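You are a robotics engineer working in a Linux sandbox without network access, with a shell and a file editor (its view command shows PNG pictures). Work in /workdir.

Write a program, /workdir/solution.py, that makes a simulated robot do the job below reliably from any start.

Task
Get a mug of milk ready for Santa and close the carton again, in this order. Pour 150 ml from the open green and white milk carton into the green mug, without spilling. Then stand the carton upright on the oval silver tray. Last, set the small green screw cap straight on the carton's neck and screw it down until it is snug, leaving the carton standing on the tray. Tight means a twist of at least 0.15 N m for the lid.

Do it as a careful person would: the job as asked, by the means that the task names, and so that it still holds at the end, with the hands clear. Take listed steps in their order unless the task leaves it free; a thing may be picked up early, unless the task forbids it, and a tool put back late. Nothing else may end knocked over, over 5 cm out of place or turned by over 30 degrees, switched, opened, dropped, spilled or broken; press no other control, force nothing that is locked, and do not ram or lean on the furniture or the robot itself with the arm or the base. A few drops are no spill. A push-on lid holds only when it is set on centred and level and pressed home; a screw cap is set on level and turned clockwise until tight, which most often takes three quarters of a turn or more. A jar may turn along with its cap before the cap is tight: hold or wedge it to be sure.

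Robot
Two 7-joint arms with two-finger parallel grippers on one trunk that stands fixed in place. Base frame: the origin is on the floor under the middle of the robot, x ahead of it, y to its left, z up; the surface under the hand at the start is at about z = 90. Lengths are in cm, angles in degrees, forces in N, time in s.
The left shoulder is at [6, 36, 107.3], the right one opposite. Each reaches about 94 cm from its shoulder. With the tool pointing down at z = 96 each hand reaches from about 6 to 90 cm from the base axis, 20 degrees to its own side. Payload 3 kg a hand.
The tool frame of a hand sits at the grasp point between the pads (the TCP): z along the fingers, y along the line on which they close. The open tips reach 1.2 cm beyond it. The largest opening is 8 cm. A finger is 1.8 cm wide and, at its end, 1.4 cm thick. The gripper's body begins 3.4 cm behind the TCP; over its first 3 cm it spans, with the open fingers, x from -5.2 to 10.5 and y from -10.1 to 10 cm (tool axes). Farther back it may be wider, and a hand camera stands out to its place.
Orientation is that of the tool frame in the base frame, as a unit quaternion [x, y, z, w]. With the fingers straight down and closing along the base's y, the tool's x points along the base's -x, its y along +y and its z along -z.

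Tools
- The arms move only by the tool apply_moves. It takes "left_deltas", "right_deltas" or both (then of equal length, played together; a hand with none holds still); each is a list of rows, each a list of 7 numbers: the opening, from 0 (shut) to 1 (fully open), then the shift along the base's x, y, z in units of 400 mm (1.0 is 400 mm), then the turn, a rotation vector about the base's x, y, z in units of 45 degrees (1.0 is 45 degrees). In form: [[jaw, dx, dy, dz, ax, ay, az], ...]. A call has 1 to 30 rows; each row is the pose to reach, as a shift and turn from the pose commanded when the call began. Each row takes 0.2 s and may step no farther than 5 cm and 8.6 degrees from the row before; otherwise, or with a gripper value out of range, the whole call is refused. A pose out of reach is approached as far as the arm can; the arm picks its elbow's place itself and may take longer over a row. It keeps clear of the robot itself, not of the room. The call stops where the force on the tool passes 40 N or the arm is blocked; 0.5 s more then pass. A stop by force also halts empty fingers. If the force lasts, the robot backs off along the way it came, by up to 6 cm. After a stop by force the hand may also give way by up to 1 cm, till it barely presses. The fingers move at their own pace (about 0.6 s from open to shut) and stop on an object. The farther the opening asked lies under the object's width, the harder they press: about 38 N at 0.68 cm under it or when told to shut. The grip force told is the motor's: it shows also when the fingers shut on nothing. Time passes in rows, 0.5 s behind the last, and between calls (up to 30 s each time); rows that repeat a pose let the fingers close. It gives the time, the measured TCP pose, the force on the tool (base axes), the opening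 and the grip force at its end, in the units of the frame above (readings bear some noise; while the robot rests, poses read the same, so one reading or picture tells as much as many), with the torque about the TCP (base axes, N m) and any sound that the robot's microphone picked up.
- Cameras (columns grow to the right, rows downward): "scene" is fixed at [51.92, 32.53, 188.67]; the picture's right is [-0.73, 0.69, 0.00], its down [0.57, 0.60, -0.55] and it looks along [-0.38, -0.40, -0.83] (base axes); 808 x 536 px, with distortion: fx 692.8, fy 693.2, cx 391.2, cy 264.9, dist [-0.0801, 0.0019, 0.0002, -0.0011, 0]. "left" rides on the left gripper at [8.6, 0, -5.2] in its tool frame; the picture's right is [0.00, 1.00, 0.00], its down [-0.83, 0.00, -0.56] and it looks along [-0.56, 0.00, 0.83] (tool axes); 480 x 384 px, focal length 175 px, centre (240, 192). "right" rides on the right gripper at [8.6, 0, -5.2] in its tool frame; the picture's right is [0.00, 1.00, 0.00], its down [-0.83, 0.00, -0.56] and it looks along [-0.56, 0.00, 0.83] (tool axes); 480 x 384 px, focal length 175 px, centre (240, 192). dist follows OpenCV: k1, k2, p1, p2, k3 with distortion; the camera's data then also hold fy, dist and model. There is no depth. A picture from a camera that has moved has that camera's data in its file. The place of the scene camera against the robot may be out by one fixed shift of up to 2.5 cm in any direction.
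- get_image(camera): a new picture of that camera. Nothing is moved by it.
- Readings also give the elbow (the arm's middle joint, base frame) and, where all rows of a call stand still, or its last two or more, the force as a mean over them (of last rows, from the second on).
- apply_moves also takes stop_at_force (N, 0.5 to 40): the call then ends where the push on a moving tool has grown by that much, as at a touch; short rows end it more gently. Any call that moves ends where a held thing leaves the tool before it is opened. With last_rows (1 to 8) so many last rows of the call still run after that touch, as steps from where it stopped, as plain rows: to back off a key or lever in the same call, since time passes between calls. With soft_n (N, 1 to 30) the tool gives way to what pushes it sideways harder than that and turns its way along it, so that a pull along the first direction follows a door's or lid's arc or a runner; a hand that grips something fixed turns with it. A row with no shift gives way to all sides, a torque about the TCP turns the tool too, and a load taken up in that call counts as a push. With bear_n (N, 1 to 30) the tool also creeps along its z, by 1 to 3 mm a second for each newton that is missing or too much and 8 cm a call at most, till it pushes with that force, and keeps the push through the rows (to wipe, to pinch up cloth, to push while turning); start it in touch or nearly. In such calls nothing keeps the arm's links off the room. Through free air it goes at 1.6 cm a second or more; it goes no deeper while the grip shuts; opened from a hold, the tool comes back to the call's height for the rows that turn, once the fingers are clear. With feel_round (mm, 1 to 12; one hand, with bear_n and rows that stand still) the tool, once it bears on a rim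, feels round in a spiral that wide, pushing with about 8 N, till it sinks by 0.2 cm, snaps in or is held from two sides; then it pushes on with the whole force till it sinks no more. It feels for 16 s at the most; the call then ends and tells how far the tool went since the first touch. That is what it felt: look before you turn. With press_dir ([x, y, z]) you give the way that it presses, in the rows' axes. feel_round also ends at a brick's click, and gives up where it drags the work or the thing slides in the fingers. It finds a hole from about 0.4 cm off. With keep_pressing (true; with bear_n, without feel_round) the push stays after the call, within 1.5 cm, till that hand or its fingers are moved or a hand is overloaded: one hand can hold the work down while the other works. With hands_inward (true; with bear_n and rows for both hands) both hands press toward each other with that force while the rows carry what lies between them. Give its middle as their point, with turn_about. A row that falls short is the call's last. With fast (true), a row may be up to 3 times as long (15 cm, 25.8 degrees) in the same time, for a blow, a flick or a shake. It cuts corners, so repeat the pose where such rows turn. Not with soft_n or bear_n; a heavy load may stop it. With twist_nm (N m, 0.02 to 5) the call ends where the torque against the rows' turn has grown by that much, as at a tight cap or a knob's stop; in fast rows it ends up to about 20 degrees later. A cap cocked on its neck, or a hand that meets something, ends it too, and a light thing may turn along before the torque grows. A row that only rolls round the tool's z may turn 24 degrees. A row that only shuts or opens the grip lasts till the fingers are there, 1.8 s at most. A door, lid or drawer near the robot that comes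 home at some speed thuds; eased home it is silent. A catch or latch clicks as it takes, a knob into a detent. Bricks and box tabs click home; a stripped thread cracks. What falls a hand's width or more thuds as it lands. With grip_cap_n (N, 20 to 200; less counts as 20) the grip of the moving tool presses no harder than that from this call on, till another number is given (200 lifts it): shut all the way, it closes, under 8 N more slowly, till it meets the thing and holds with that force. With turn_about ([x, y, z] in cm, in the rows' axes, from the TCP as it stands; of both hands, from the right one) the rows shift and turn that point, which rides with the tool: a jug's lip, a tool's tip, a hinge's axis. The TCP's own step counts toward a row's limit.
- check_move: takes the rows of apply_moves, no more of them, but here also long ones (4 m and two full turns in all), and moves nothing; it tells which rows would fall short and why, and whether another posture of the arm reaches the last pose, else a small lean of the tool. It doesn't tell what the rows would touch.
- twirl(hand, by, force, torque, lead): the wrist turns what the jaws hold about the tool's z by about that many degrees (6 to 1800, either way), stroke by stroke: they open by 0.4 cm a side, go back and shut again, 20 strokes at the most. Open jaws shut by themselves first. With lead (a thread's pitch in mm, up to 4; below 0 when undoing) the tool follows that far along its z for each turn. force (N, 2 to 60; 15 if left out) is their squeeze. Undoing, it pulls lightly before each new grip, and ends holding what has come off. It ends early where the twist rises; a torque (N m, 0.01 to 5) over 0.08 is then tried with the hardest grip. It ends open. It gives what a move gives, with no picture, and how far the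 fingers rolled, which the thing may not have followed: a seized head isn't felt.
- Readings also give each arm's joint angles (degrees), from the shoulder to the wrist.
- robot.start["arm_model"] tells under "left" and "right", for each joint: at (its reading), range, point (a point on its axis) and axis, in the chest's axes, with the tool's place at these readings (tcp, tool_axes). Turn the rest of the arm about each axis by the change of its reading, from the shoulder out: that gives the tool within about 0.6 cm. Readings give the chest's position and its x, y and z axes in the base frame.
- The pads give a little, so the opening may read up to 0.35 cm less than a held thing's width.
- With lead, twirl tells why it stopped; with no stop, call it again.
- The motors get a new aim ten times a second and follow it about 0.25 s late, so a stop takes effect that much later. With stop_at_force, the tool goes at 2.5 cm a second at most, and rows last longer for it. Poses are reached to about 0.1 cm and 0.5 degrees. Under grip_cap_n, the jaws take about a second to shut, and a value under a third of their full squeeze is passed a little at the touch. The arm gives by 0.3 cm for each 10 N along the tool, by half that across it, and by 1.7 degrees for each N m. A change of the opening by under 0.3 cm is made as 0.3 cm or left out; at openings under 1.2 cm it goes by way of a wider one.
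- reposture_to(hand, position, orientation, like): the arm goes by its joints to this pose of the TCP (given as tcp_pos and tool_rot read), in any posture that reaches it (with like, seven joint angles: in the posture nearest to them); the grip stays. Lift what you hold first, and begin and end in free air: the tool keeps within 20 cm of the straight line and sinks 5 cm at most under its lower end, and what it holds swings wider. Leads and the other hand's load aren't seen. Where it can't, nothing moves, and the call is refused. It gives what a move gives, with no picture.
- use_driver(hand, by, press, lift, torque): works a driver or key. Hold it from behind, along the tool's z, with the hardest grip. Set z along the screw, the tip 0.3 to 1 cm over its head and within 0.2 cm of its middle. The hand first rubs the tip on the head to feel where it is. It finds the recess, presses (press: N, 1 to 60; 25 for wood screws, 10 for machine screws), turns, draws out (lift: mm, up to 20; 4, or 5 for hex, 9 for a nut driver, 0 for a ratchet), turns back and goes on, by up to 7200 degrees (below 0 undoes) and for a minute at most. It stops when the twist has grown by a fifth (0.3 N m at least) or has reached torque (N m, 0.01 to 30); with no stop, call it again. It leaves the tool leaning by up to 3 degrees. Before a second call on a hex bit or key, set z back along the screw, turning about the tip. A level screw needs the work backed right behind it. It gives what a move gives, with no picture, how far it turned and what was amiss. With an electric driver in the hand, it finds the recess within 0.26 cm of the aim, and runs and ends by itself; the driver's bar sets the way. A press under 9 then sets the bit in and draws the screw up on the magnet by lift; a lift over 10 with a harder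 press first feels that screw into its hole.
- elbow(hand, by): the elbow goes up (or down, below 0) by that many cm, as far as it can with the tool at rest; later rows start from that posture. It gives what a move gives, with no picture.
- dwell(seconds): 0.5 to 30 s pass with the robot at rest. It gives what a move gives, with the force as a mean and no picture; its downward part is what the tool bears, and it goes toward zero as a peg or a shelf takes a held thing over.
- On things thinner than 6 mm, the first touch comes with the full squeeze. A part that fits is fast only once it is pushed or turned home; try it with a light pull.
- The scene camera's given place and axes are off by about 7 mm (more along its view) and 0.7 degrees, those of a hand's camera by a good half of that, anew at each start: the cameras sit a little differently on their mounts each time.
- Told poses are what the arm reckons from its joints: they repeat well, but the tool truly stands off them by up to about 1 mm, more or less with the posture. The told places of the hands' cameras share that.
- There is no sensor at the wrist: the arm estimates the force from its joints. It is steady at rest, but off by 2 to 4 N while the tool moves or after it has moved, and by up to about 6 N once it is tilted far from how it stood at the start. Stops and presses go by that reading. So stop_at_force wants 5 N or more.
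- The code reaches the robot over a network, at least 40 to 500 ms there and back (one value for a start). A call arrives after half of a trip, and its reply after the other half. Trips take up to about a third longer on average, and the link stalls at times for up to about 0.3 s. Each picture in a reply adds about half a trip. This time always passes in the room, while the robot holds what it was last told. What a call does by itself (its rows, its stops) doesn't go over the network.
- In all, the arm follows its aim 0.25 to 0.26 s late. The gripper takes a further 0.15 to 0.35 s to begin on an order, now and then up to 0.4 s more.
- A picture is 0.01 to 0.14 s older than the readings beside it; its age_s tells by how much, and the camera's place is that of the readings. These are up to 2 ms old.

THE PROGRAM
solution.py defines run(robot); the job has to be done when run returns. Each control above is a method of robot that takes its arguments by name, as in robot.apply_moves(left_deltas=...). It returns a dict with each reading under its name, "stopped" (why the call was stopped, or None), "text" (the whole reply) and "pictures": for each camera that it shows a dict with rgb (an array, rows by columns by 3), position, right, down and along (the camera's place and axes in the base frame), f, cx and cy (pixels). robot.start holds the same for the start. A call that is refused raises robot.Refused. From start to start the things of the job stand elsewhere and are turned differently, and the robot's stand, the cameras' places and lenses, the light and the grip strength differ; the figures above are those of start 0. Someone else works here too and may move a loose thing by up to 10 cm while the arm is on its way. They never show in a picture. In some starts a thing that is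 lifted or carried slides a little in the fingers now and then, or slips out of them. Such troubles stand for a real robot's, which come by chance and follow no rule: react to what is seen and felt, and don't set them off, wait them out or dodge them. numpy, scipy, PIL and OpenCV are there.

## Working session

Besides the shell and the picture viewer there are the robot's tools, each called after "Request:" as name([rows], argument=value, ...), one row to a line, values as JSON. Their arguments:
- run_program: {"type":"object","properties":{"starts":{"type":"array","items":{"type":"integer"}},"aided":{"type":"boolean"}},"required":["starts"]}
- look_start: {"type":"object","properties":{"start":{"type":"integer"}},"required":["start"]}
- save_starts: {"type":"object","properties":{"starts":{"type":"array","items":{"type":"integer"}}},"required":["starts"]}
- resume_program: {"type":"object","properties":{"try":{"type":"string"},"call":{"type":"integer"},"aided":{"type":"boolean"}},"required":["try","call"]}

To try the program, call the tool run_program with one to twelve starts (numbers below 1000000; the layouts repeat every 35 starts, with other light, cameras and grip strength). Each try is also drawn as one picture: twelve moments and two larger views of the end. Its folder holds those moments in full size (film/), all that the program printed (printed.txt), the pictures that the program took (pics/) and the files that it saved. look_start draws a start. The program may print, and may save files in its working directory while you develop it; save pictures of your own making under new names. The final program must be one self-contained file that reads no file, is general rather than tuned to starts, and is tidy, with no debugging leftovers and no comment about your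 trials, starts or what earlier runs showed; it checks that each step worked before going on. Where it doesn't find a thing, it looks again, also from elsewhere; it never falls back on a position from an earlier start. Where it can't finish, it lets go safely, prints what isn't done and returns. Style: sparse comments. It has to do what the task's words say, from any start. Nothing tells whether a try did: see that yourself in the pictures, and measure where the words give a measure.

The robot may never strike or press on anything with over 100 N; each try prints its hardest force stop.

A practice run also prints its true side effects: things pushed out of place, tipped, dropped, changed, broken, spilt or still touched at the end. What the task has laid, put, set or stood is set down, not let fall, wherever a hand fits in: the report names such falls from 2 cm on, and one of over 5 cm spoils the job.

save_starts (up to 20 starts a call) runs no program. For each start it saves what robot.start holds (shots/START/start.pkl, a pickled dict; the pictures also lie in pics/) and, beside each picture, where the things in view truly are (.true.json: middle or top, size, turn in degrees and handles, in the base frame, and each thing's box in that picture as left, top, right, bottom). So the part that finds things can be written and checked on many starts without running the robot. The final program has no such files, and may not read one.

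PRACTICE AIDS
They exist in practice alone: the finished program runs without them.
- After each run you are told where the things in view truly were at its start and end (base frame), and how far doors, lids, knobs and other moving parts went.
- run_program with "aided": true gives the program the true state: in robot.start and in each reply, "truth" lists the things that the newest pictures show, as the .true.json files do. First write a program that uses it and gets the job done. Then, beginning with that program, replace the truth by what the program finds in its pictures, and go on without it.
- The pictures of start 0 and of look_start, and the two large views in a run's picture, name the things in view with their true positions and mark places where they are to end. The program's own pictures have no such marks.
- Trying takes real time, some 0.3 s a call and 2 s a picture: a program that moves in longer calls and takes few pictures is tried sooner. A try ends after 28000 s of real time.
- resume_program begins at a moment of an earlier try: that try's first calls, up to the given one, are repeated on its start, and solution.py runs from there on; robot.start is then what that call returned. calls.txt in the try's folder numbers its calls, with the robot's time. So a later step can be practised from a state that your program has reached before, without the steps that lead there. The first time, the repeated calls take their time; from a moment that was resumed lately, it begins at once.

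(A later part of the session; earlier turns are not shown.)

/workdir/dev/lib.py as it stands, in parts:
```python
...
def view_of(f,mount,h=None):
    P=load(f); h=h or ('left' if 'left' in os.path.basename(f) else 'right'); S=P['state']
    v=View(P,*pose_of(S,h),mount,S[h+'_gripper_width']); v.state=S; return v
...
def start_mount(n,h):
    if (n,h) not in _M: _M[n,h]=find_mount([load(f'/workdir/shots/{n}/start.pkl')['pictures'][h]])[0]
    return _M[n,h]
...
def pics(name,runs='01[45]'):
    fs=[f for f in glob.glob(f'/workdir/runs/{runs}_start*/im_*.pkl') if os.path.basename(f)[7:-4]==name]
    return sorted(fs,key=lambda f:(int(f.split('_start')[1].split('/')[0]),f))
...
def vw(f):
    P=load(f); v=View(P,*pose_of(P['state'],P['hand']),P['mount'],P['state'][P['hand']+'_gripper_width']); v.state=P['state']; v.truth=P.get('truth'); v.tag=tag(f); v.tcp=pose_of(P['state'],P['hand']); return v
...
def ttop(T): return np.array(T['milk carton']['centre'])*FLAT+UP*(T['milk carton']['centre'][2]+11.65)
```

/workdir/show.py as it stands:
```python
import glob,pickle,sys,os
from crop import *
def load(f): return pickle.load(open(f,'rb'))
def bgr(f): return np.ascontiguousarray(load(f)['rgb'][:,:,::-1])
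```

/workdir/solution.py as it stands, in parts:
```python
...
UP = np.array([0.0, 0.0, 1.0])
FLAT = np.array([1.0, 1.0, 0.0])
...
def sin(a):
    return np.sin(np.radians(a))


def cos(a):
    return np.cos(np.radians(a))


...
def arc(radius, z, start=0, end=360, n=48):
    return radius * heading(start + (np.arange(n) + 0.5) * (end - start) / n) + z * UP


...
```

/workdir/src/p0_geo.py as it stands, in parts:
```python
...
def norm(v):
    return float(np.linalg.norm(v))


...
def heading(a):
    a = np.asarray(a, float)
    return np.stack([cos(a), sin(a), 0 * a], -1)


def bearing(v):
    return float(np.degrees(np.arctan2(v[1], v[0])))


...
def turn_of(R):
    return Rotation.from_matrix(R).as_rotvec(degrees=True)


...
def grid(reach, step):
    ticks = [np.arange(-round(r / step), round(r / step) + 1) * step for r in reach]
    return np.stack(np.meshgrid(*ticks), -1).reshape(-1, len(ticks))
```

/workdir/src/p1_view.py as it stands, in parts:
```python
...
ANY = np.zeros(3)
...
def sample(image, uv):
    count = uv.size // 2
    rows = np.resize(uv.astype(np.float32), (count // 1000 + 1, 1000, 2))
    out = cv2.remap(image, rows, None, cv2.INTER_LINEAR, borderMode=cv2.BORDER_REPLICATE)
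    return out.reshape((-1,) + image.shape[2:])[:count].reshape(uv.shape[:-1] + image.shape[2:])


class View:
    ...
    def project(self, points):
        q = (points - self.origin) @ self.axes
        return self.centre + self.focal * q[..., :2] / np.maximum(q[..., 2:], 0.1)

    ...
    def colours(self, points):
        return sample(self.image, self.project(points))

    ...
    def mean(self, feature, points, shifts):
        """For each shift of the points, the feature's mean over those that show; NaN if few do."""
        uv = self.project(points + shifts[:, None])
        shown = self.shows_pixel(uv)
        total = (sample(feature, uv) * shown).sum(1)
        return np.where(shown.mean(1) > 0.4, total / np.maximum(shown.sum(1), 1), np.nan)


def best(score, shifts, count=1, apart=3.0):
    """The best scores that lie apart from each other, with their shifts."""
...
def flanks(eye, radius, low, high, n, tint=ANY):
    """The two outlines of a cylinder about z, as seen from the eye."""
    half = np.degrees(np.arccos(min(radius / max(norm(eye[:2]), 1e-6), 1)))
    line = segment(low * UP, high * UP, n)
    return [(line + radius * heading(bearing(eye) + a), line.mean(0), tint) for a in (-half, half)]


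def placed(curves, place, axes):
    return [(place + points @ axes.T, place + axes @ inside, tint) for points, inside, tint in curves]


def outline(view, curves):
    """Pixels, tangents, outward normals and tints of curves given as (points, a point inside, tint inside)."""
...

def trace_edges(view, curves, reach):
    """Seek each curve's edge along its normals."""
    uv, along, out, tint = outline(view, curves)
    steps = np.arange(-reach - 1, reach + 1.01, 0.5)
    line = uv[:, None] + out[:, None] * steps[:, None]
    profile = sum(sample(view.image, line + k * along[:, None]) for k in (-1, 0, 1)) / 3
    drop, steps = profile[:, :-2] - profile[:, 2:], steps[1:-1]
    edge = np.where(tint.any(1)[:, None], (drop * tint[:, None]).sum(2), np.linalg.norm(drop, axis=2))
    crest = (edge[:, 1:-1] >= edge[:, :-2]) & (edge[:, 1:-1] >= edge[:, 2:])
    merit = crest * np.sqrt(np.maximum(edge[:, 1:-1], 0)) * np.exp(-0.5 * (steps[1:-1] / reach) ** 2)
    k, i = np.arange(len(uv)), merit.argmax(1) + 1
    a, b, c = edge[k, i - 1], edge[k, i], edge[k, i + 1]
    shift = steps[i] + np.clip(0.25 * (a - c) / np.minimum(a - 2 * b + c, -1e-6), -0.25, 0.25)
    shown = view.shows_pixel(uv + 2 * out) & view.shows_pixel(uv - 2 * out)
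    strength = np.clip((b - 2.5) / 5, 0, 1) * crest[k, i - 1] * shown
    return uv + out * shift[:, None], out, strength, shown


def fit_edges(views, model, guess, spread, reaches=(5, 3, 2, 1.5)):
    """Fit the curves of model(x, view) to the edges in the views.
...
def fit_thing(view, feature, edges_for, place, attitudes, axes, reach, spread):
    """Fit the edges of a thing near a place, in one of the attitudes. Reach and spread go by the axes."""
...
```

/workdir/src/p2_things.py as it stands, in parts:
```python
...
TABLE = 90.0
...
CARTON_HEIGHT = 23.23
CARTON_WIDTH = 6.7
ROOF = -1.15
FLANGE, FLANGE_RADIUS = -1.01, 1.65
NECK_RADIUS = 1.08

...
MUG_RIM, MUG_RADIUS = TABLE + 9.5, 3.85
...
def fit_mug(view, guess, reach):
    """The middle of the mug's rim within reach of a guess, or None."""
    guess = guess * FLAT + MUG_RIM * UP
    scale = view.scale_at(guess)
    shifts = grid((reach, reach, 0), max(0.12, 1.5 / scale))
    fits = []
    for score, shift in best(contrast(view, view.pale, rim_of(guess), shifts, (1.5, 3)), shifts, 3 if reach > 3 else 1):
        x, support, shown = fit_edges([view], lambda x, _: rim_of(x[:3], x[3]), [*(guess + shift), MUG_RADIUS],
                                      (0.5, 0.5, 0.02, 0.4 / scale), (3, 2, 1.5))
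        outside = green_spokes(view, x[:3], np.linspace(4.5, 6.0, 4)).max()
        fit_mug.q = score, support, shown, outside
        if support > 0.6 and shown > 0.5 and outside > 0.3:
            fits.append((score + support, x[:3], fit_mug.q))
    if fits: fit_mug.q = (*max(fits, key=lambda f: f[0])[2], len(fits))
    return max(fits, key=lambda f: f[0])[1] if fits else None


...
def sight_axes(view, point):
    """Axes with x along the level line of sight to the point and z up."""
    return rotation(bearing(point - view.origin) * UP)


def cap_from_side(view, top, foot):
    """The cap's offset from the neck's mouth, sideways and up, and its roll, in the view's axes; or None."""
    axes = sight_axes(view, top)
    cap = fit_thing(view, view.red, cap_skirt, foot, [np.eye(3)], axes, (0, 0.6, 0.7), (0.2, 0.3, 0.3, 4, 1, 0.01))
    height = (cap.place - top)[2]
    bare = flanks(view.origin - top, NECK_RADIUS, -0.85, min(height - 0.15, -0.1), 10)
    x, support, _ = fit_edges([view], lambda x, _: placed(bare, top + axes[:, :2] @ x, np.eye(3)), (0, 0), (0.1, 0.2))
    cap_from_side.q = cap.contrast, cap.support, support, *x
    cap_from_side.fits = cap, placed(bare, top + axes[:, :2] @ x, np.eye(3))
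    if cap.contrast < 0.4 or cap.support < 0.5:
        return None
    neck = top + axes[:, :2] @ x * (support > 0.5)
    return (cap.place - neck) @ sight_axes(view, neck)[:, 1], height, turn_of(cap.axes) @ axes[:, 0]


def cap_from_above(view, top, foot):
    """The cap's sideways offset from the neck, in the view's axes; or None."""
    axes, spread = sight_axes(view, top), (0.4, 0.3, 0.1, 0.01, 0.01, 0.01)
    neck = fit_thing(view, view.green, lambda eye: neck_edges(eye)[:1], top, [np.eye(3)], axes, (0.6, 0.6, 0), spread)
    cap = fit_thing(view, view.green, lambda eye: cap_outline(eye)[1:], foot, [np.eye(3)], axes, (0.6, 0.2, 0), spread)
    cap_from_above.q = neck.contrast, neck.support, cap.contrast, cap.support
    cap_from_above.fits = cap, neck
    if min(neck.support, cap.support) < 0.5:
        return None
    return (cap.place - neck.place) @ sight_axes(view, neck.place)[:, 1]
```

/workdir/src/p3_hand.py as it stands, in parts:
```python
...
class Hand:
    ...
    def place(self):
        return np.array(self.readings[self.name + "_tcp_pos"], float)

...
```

View /workdir/v/a.png

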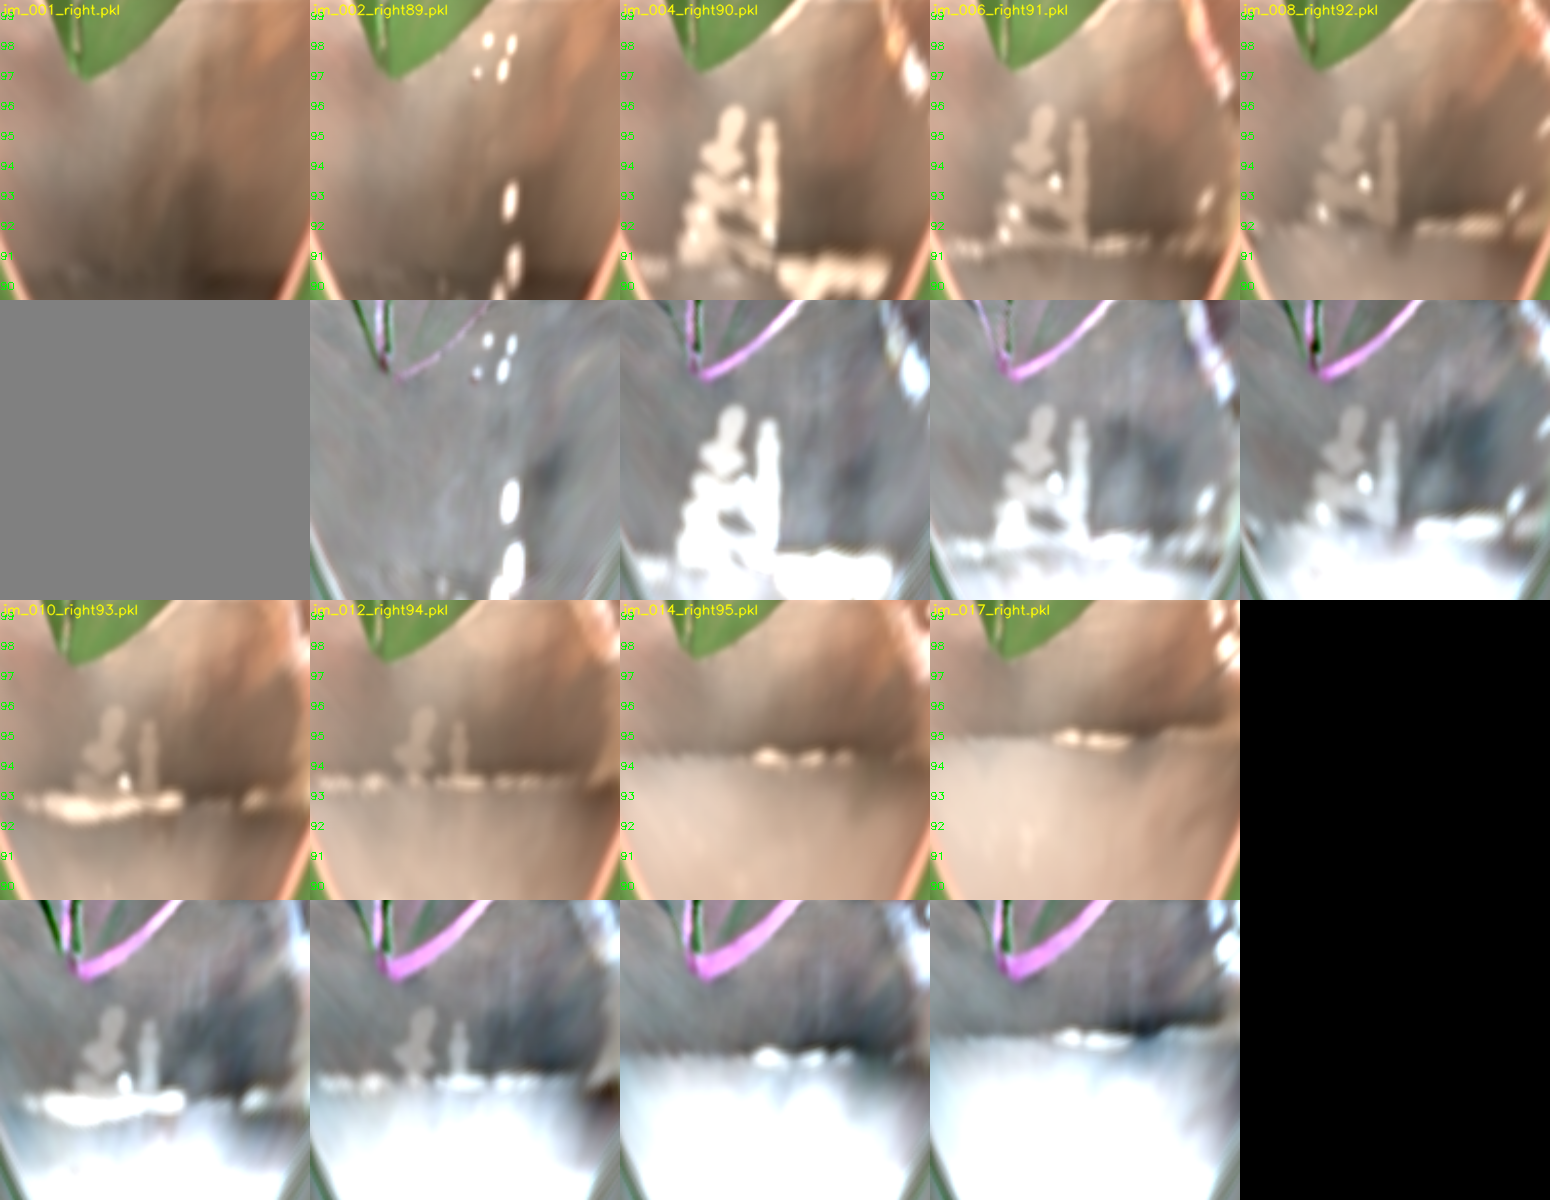

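```bash
cd /workdir && df -h . | tail -1; nproc; ls runs/015_start8/pics | head -12; cat runs/015_start8/pics/$(ls runs/015_start8/pics | grep json | sed -n 5p) | head -c 600; echo; head -12 runs/015_start8/calls.txt | cut -c1-150; cat dev/t2.py | head -50; grep -n "twirl" src/e*.py | cut -c1-220; grep -h -i "twirl\|twist" runs/01[0-2]*/printed.txt | cut -c1-330 | tail -12
```

```text
/dev/vda        252G  2.5G   79G   3% /
2
000_left.json
000_left.png
000_right.json
000_right.png
000_scene.json
000_scene.png
003_right.json
003_right.png
006_left.json
006_left.png
008_left.json
008_left.png
{"position": [30.96, 2.03, 144.95], "right": [0.0024, 1.0, 0.0021], "down": [1.0, -0.0024, -0.0042], "along": [-0.0041, 0.0021, -1.0], "f": 174.7, "cx": 240.0, "cy": 192.0, "age_s": 0.034}
1 1.8 s apply_moves
2 3.9 s apply_moves
3 4.0 s get_image
4 6.2 s apply_moves
5 6.3 s get_image
6 8.3 s apply_moves
7 8.4 s get_image
8 8.5 s check_move
9 12.7 s apply_moves
10 14.1 s apply_moves
11 14.1 s get_image
12 15.8 s apply_moves
from lib import *
import time
rng=np.random.default_rng(0); np.set_printoptions(precision=2)
def rep(name,E,t):
    E=np.array(E); print(name,len(E),'mean',E.mean(0),'max',abs(E).max(0),'min q',E.min(0)[3:],round((time.time()-t)/len(E),2))
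for name,reach in (('survey',30),('mug',12),('prewatch',12),('watch',1.5)):
    E=[]; t=time.time()
    for f in pics(name):
        v=vw(f); T=v.truth; m=tmug(T)
        r=fit_mug(v,v.origin if name=='survey' else m+rng.uniform(-.6,.6,3)*reach,reach)
        if r is None or norm((r-m)[:2])>.5: print(name,v.tag,r is not None and r-m,fit_mug.q); continue
        h=find_handle(v,r) if name in('mug','survey') else 0
        E.append([*(r-m)[:2],wrap(h-T['mug']['yaw']) if h else 0,*fit_mug.q,find_handle.q])
    rep(name,E,t)
for name,reach in (('survey_right',20),('tray',20),('before_tray',8)):
    E=[]; t=time.time()
    for f in pics(name):
        v=vw(f); T=v.truth; m=np.array(T['silver tray']['centre'])
        r=fit_tray(v,v.origin if reach>10 else m,reach)
        if r is None or norm((r[0]-m)[:2])>1: print(name,v.tag,r is not None and r[0]-m,np.array(fit_tray.q)) if reach>10 else 0; continue
        E.append([*(r[0]-m)[:2],wrap(r[1]+80,180),*fit_tray.q])
    E and rep(name,E,t)
for name,reach in (('tray',25),('cap_survey',25),('cap124',12),('cap104',2),('cap95',1)):
    E=[]; t=time.time()
    for f in pics(name):
        v=vw(f); T=v.truth
        if 'lid' not in T: continue
        m=np.array(T['lid']['centre'])*FLAT+90*UP
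        r=lying_cap(v,v.origin*FLAT+90*UP if reach>20 else m+rng.uniform(-.6,.6,3)*FLAT*reach,reach)
        if r is None or norm((r-m)[:2])>.5: print(name,v.tag,r is not None and r-m,np.array(lying_cap.q)); continue
        E.append([*(r-m),*lying_cap.q])
    rep(name,E,t)
src/e7.py:8:        r=b.take(b.r.twirl(hand='right',by=180,force=15,torque=0.2,lead=3)); extra(r); print(r['time'],b.pose('right')[0],b.q('right'),r['right_torque'],r['right_contact_force'],r['right_gripper_width'])
   >> the twist at the wrist rose to the torque asked for {'fingers rolled': 64.0, 'strokes': 3} ['fingers rolled: 64.0', 'strokes: 3', 'stopped: the twist at the wrist rose to the torque asked for']
   >> the twist at the wrist rose to the torque asked for {'fingers rolled': 2.0, 'strokes': 2} ['fingers rolled: 2.0', 'strokes: 2', 'stopped: the twist at the wrist rose to the torque asked for']
   >> the twist at the wrist rose to the torque asked for {'fingers rolled': 2.0, 'strokes': 2} ['fingers rolled: 2.0', 'strokes: 2', 'stopped: the twist at the wrist rose to the torque asked for']
   >> the twist at the wrist rose to the torque asked for {'fingers rolled': 2.0, 'strokes': 2} ['fingers rolled: 2.0', 'strokes: 2', 'stopped: the twist at the wrist rose to the torque asked for']
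   >> the twist at the wrist rose to the torque asked for {'fingers rolled': 2.0, 'strokes': 2} ['fingers rolled: 2.0', 'strokes: 2', 'stopped: the twist at the wrist rose to the torque asked for']
   >> the twist at the wrist rose to the torque asked for {'fingers rolled': 1.0, 'strokes': 2} ['fingers rolled: 1.0', 'strokes: 2', 'stopped: the twist at the wrist rose to the torque asked for']
```

```bash
cd /workdir && python3 - <<'E'
import pickle,numpy as np
L=pickle.load(open('dev/layouts.pkl','rb'))
for i,T in enumerate(L):
    c,m,t=T['milk carton'],T['mug'],T['silver tray']
    b=np.array(m['centre'][:2])-1.9*np.array([np.cos(np.radians(m['yaw'])),np.sin(np.radians(m['yaw']))])
    hp=np.clip(-90-b[1],-115,-88)
    print(i,'C',c['centre'][:2],int(c['yaw']),'M',b.round(1),int(m['yaw']),'rel',int((m['yaw']-hp)%360),'T',t['centre'][:2],int(t['yaw']),'d',round(float(np.linalg.norm(b-c['centre'][:2])),1))
E
cat kin.py | head -50
```

```text
0 C [29.7, -10.9] 177 M [24.8 16.2] 55 rel 161 T [27.4, -38.8] -80 d 27.6
1 C [34.2, -10.2] -178 M [33.2  8.1] -98 rel 0 T [32.4, -43.8] -80 d 18.3
2 C [29.0, -1.3] -6 M [29.9 14.7] 119 rel 223 T [27.4, -38.8] -80 d 16.1
3 C [27.2, -7.6] 101 M [25.7 11.9] 39 rel 140 T [27.4, -38.8] -80 d 19.6
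4 C [27.9, -7.6] -14 M [24.7  9.7] 84 rel 183 T [27.4, -38.8] -80 d 17.6
5 C [28.8, -7.2] 51 M [32.1 14.6] -103 rel 1 T [27.4, -38.8] -80 d 22.0
6 C [35.6, 10.3] 108 M [34.7 21.9] 108 rel 219 T [27.4, -33.8] -80 d 11.6
7 C [34.8, -9.2] -175 M [38.8  1.8] 178 rel 269 T [32.4, -43.8] -80 d 11.7
8 C [30.0, -3.0] -90 M [28.9 10.2] 55 rel 155 T [27.4, -33.8] -80 d 13.3
9 C [26.9, -4.1] 5 M [28.2  9.4] 121 rel 220 T [27.4, -33.8] -80 d 13.5
10 C [25.3, -4.9] -133 M [29.9 22.6] 46 rel 158 T [27.4, -33.8] -80 d 27.9
11 C [27.3, -6.7] -104 M [34.4 17.8] 151 rel 258 T [27.4, -38.8] -80 d 25.5
12 C [32.7, -10.0] 8 M [35.7 15.5] -33 rel 72 T [32.4, -43.8] -80 d 25.7
13 C [28.0, -7.3] -128 M [33.9  9.9] 136 rel 235 T [27.4, -38.8] -80 d 18.2
14 C [23.9, -1.7] -93 M [30.9 20.6] -41 rel 69 T [27.4, -33.8] -80 d 23.4
15 C [28.2, -8.2] -121 M [34.3  6.3] -135 rel 321 T [27.4, -38.8] -80 d 15.8
16 C [26.6, -1.0] 101 M [34.7 11.9] 160 rel 261 T [27.4, -38.8] -80 d 15.2
17 C [34.9, -3.3] 128 M [37.5 17.6] -137 rel 330 T [32.4, -43.8] -80 d 21.1
18 C [27.5, -11.3] 85 M [25.1 13.9] 7 rel 110 T [27.4, -43.8] -80 d 25.3
19 C [29.7, -13.1] -120 M [36.3  8.7] -54 rel 44 T [32.4, -43.8] -80 d 22.8
20 C [29.2, -15.0] 155 M [28.8 13.9] -176 rel 287 T [27.4, -43.8] -80 d 28.9
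21 C [25.8, -7.8] 69 M [25.2 13.7] 1 rel 104 T [27.4, -38.8] -80 d 21.5
22 C [29.5, -10.3] -99 M [30.6  2.3] 42 rel 134 T [27.4, -38.8] -80 d 12.7
23 C [25.9, -9.6] 136 M [35.3 18.6] -173 rel 295 T [27.4, -38.8] -80 d 29.8
24 C [35.0, 4.9] -102 M [32.5 22.8] 172 rel 284 T [27.4, -38.8] -80 d 18.1
25 C [32.5, -13.5] 54 M [34.1  0.6] 17 rel 107 T [32.4, -43.8] -80 d 14.2
26 C [29.9, -16.1] 12 M [36.5 -5.7] 95 rel 183 T [32.4, -43.8] -80 d 12.3
27 C [32.2, -3.8] -170 M [26.1 15.3] 84 rel 189 T [27.4, -43.8] -80 d 20.1
28 C [27.7, -4.4] 124 M [33.5 17.4] 138 rel 245 T [27.4, -33.8] -80 d 22.6
29 C [33.4, -7.9] -23 M [37.7  5. ] 178 rel 273 T [32.4, -43.8] -80 d 13.6
30 C [31.6, -14.9] -47 M [31.3  3.4] -7 rel 86 T [32.4, -43.8] -80 d 18.3
31 C [30.2, -6.4] 0 M [33.2 10.5] -74 rel 26 T [27.4, -38.8] -80 d 17.2
32 C [26.8, -5.6] 106 M [26.3  8.5] 76 rel 174 T [27.4, -43.8] -80 d 14.1
33 C [26.5, -9.1] 23 M [24.4  8.1] 23 rel 121 T [27.4, -38.8] -80 d 17.3
34 C [30.0, -8.0] -90 M [27.3 11.7] -43 rel 58 T [27.4, -38.8] -80 d 19.9
import sys; sys.path.insert(0,'/workdir/src')
from base0 import *
np.set_printoptions(precision=1,suppress=True,linewidth=200)
D=pickle.load(open('/workdir/shots/0/start.pkl','rb'))
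def rod(a,t):
    K=np.array([[0,-a[2],a[1]],[a[2],0,-a[0]],[-a[1],a[0],0]]); return np.eye(3)+np.sin(t)*K+(1-np.cos(t))*K@K
class Arm:
    def __init__(s,h,D=D):
        m=D['arm_model'][h]; c=np.array(D['chest position'])
        s.at=np.array(m['at']); s.rng=np.array(m['range']); s.pt=np.array(m['point'])+c; s.ax=np.array([unit(a) for a in m['axis']])
        s.tcp=np.array(m['tcp'])+c; s.R=Rot.from_matrix(np.array(m['tool_axes']).T).as_matrix()
    def fk(s,q):
        R=np.eye(3); t=np.zeros(3); P=[];A=[]
        for i in range(7):
            p=R@s.pt[i]+t; a=R@s.ax[i]; P.append(p);A.append(a)
            Q=rod(a,np.radians(q[i]-s.at[i])); R=Q@R; t=Q@(t-p)+p
        return R@s.tcp+t,R@s.R,np.array(P),np.array(A)
    def jac(s,q):
        p,R,P,A=s.fk(q); return p,R,np.vstack([np.cross(A,p-P).T/30,A.T])
    def ik(s,p,R,q,it=60,margin=3,pull=None):
        q=np.array(q,float)
        for i in range(it):
            p0,R0,J=s.jac(q); e=np.r_[(p-p0)/30,np.radians(rvec(R@R0.T))]
            if np.linalg.norm(e)<1e-4: return q,True
            n=np.linalg.norm(e)
            if n>.4: e*=.4/n
            dq=J.T@np.linalg.solve(J@J.T+1e-4*np.eye(6),e)
            q=np.clip(q+np.degrees(dq),s.rng[:,0]+margin,s.rng[:,1]-margin)
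        return q,False
    def spheres(s,q):
        p,R,P,A=s.fk(q); S=[]
        sh,el,w=P[1],P[3],P[4]; f=unit(w-el)
        for t in np.linspace(0,1,4): S.append((*(sh+(P[2]-sh)*t),6))
        for t in (-7,0,7): S.append((*(el+A[3]*t),6))
        fa=A[4]*np.sign(A[4]@f)
        for t,o,r in ((26,0,6),(20,3,5),(14,6,3.5),(8,8,3.5),(0,8,5.2),(0,0,5.2)): S.append((*(w-fa*t+A[5]*o),r))
        for t in (26-4.5,18,13): S.append((*(p-R[:,2]*t),4.8))
        return np.array(S)
```

```bash
cd /workdir && python3 - <<'E'
import re
p=open('src/p2_things.py').read()
p=p.replace("fits.append((score + support, x[:3], fit_mug.q))","fits.append((score + support, x[:3]))").replace("    if fits: fit_mug.q = (*max(fits, key=lambda f: f[0])[2], len(fits))\n","")
a=p.index('def cap_from_side'); b=p.index('def cap_from_above')
p=p[:a]+'''def neck_from_side(view, top):
    """The middle of the bare neck's mouth, seen from close by at about its height; or None."""
    eye, axes = view.origin - top, sight_axes(view, top)
    near = bearing(eye)
    edges = flanks(eye, NECK_RADIUS, -0.85, -0.08, 12) + [
        (arc(NECK_RADIUS, 0, near + 110, near + 250, 14), -0.5 * UP, ANY),
        (arc(FLANGE_RADIUS, FLANGE, near - 80, near + 80, 10), FLANGE * UP, ANY)]
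    shifts = (grid((0.16, 0.5, 0.28), 0.04) * [3, 1, 1]) @ axes.T
    guess = top + best(sharpness(view, placed(edges, top, np.eye(3)), shifts), shifts)[0][1]
    x, support, _ = fit_edges([view], lambda x, _: placed(edges, x, np.eye(3)), guess, [0.2] * 3, (3, 2, 1.5))
    neck_from_side.q = support, *((x - top) @ axes)
    return x if support > 0.55 else None


def cap_from_side(view, top, foot):
    """The cap's offset from the neck's mouth, sideways and up, and its roll, in the view's axes; or None."""
    axes = sight_axes(view, top)
    cap = fit_thing(view, view.red, cap_skirt, foot, [np.eye(3)], axes, (0, 0.6, 0.7), (0.2, 0.3, 0.3, 4, 1, 0.01))
    cap_from_side.q = cap.contrast, cap.support
    cap_from_side.fit = cap
    if cap.contrast < 0.4 or cap.support < 0.5:
        return None
    return *((cap.place - top) @ axes)[1:], turn_of(cap.axes) @ axes[:, 0]


'''+p[b:]
p='\n'.join(l+'  #dev' if re.match(r'\s+\w+\.(q|fits?) = ',l) else l for l in p.split('\n'))
p+='''

# ---------------------------------------------------------------- the milk

MUG_FLOOR, MUG_BORE = TABLE + 0.75, 3.45
TILTS = np.arange(30, 140, 0.1)


def kept_at(tilt):
    """The ml that the carton keeps when it leans by the tilt."""
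    back = np.linspace(-ROOF, CARTON_HEIGHT, 200)
    wet = CARTON_WIDTH / 2 - LIP + back * (cos(tilt) / sin(tilt))[..., None]
    return CARTON_WIDTH * np.ptp(back) * np.clip(wet, 0, CARTON_WIDTH).mean(-1)


def tilt_keeping(volume):
    return float(np.interp(-volume, -kept_at(TILTS), TILTS))


class Gauge:
    """Reads the ml in the mug off its far wall, against a picture of the empty mug from the same place."""

    HEIGHTS = np.arange(MUG_FLOOR - 1.0, MUG_RIM - 1.5, 0.05)

    def __init__(self, view, mug):
        ring = mug * FLAT + MUG_BORE * heading(bearing(mug - view.origin) + np.arange(-50, 51, 2))
        self.wall = ring + self.HEIGHTS[:, None, None] * UP
        self.empty = self.shade(view)

    def shade(self, view):
        return np.log(view.colours(self.wall).mean(2) + 10)

    def splashed(self, view):
        gain = (self.shade(view) - self.empty)[self.HEIGHTS < MUG_FLOOR + 5]
        self.q2 = np.sort((gain - np.median(gain)).ravel())[-10]  #dev
        return np.sum(gain - np.median(gain) > 0.25) >= 10

    def volume(self, view):
        gain = np.quantile(self.shade(view) - self.empty, 0.35, axis=1)
        weights = np.r_[np.linspace(0.3, 1, 10), 0, -np.linspace(1, 0.3, 10)]
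        step = np.correlate(gain, weights / weights[:10].sum())
        self.q = step.max()  #dev
        if step.max() < 0.08:
            return 0.0
        return max(self.HEIGHTS[10 + step.argmax()] - MUG_FLOOR, 0) * np.pi * MUG_BORE ** 2
'''
p=p.replace('NECK_RADIUS = 1.08','NECK_RADIUS, LIP = 1.08, 0.9')
open('src/p2_things.py','w').write(p)
p=open('src/p1_view.py').read()
p=p.replace('''def trace_edges(''','''def sharpness(view, curves, shifts):
    """For each shift of the curves, how much the colour changes across them."""
    out = outline(view, curves)[2]
    uv = view.project(np.concatenate([curve[0] for curve in curves]) + shifts[:, None])
    change = np.linalg.norm(sample(view.image, uv - 1.5 * out) - sample(view.image, uv + 1.5 * out), axis=-1)
    return np.tanh(change / 40).mean(1)


def trace_edges(''')
open('src/p1_view.py','w').write(p)
E
cat > dev/t3.py <<'E'
from lib import *
ims=[];lab=[]; np.set_printoptions(precision=2); rng=np.random.default_rng(0)
for fl in pics('over_l')[::2]:
    l=vw(fl); T=l.truth; top=ttop(T)*FLAT+115.16*UP
    out=[]
    for k in range(4):
        x=neck_from_side(l,top+rng.uniform(-.2,.2,3)*(k>0)); out.append(np.r_[neck_from_side.q[0],(x-top)@sight_axes(l,top)] if x is not None else None)
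    print(l.tag,*out)
print([(t,int(kept_at(np.float64(t)))) for t in (40,50,60,70,80,85,90,95,100,110,120)],tilt_keeping(400))
fs=sorted(glob.glob('runs/008_start13/*right*.pkl'));g=None
for f in fs:
    v=view_of(f,start_mount(13,'right'),'right')
    g=g or Gauge(v,np.array([33.734,10.053,99.5])); print(round(g.volume(v)),round(g.q,2),g.splashed(v),round(g.q2,2))
E
python3 dev/t3.py
```

```text
014s0/032 [ 0.77  0.23 -0.02  0.04] [ 0.77  0.24 -0.02  0.04] [ 0.75  0.23 -0.02  0.04] [ 0.79  0.23 -0.02  0.04]
014s1/032 [ 0.83  0.2  -0.05  0.12] [ 0.77  0.19 -0.05  0.12] [ 0.75  0.18 -0.05  0.12] [ 0.77  0.18 -0.05  0.12]
015s3/035 [0.81 0.15 0.17 0.06] [0.81 0.16 0.17 0.06] [0.79 0.15 0.17 0.06] [0.79 0.15 0.17 0.06]
015s4/031 [0.67 0.18 0.07 0.12] [0.67 0.18 0.07 0.12] [0.67 0.18 0.07 0.11] [0.67 0.18 0.07 0.12]
014s7/032 [0.71 0.23 0.01 0.12] [0.75 0.22 0.01 0.11] [0.71 0.23 0.01 0.16] [0.73 0.23 0.01 0.11]
015s8/031 [0.9  0.16 0.02 0.08] [0.9  0.16 0.02 0.09] [0.9  0.16 0.02 0.09] [0.9  0.16 0.02 0.09]
015s9/031 [ 0.73  0.21 -0.05  0.04] [ 0.73  0.2  -0.05  0.04] [ 0.71  0.2  -0.05  0.03] [ 0.73  0.2  -0.05  0.04]
015s11/031 [ 0.77  0.14 -0.02  0.14] [ 0.77  0.11 -0.02  0.12] [ 0.81  0.11 -0.02  0.12] [ 0.77  0.13 -0.02  0.14]
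015s12/031 [0.65 0.09 0.06 0.11] [0.67 0.09 0.06 0.11] [0.65 0.12 0.07 0.11] [0.65 0.1  0.06 0.11]
015s14/035 [0.67 0.22 0.04 0.12] [0.71 0.21 0.04 0.09] [0.69 0.21 0.04 0.12] [0.67 0.21 0.04 0.12]
015s15/031 [ 0.73  0.23 -0.11  0.16] [ 0.75  0.24 -0.11  0.21] [ 0.73  0.23 -0.11  0.15] [ 0.73  0.24 -0.11  0.21]
015s16/035 [ 0.81  0.16 -0.01  0.02] [ 0.92  0.12 -0.02  0.02] [ 0.83  0.16 -0.01  0.02] [ 0.83  0.1  -0.02  0.02]
[(40, 966), (50, 947), (60, 915), (70, 855), (80, 680), (85, 520), (90, 362), (95, 204), (100, 96), (110, 38), (120, 19)] 88.80691667492984
0 0.0 False 0.0
0 0.02 True 1.33
11 0.52 True 1.38
36 0.34 True 0.76
56 0.29 True 0.79
90 0.45 True 0.79
108 0.37 True 0.74
135 0.42 True 0.68
161 0.35 True 0.6
```

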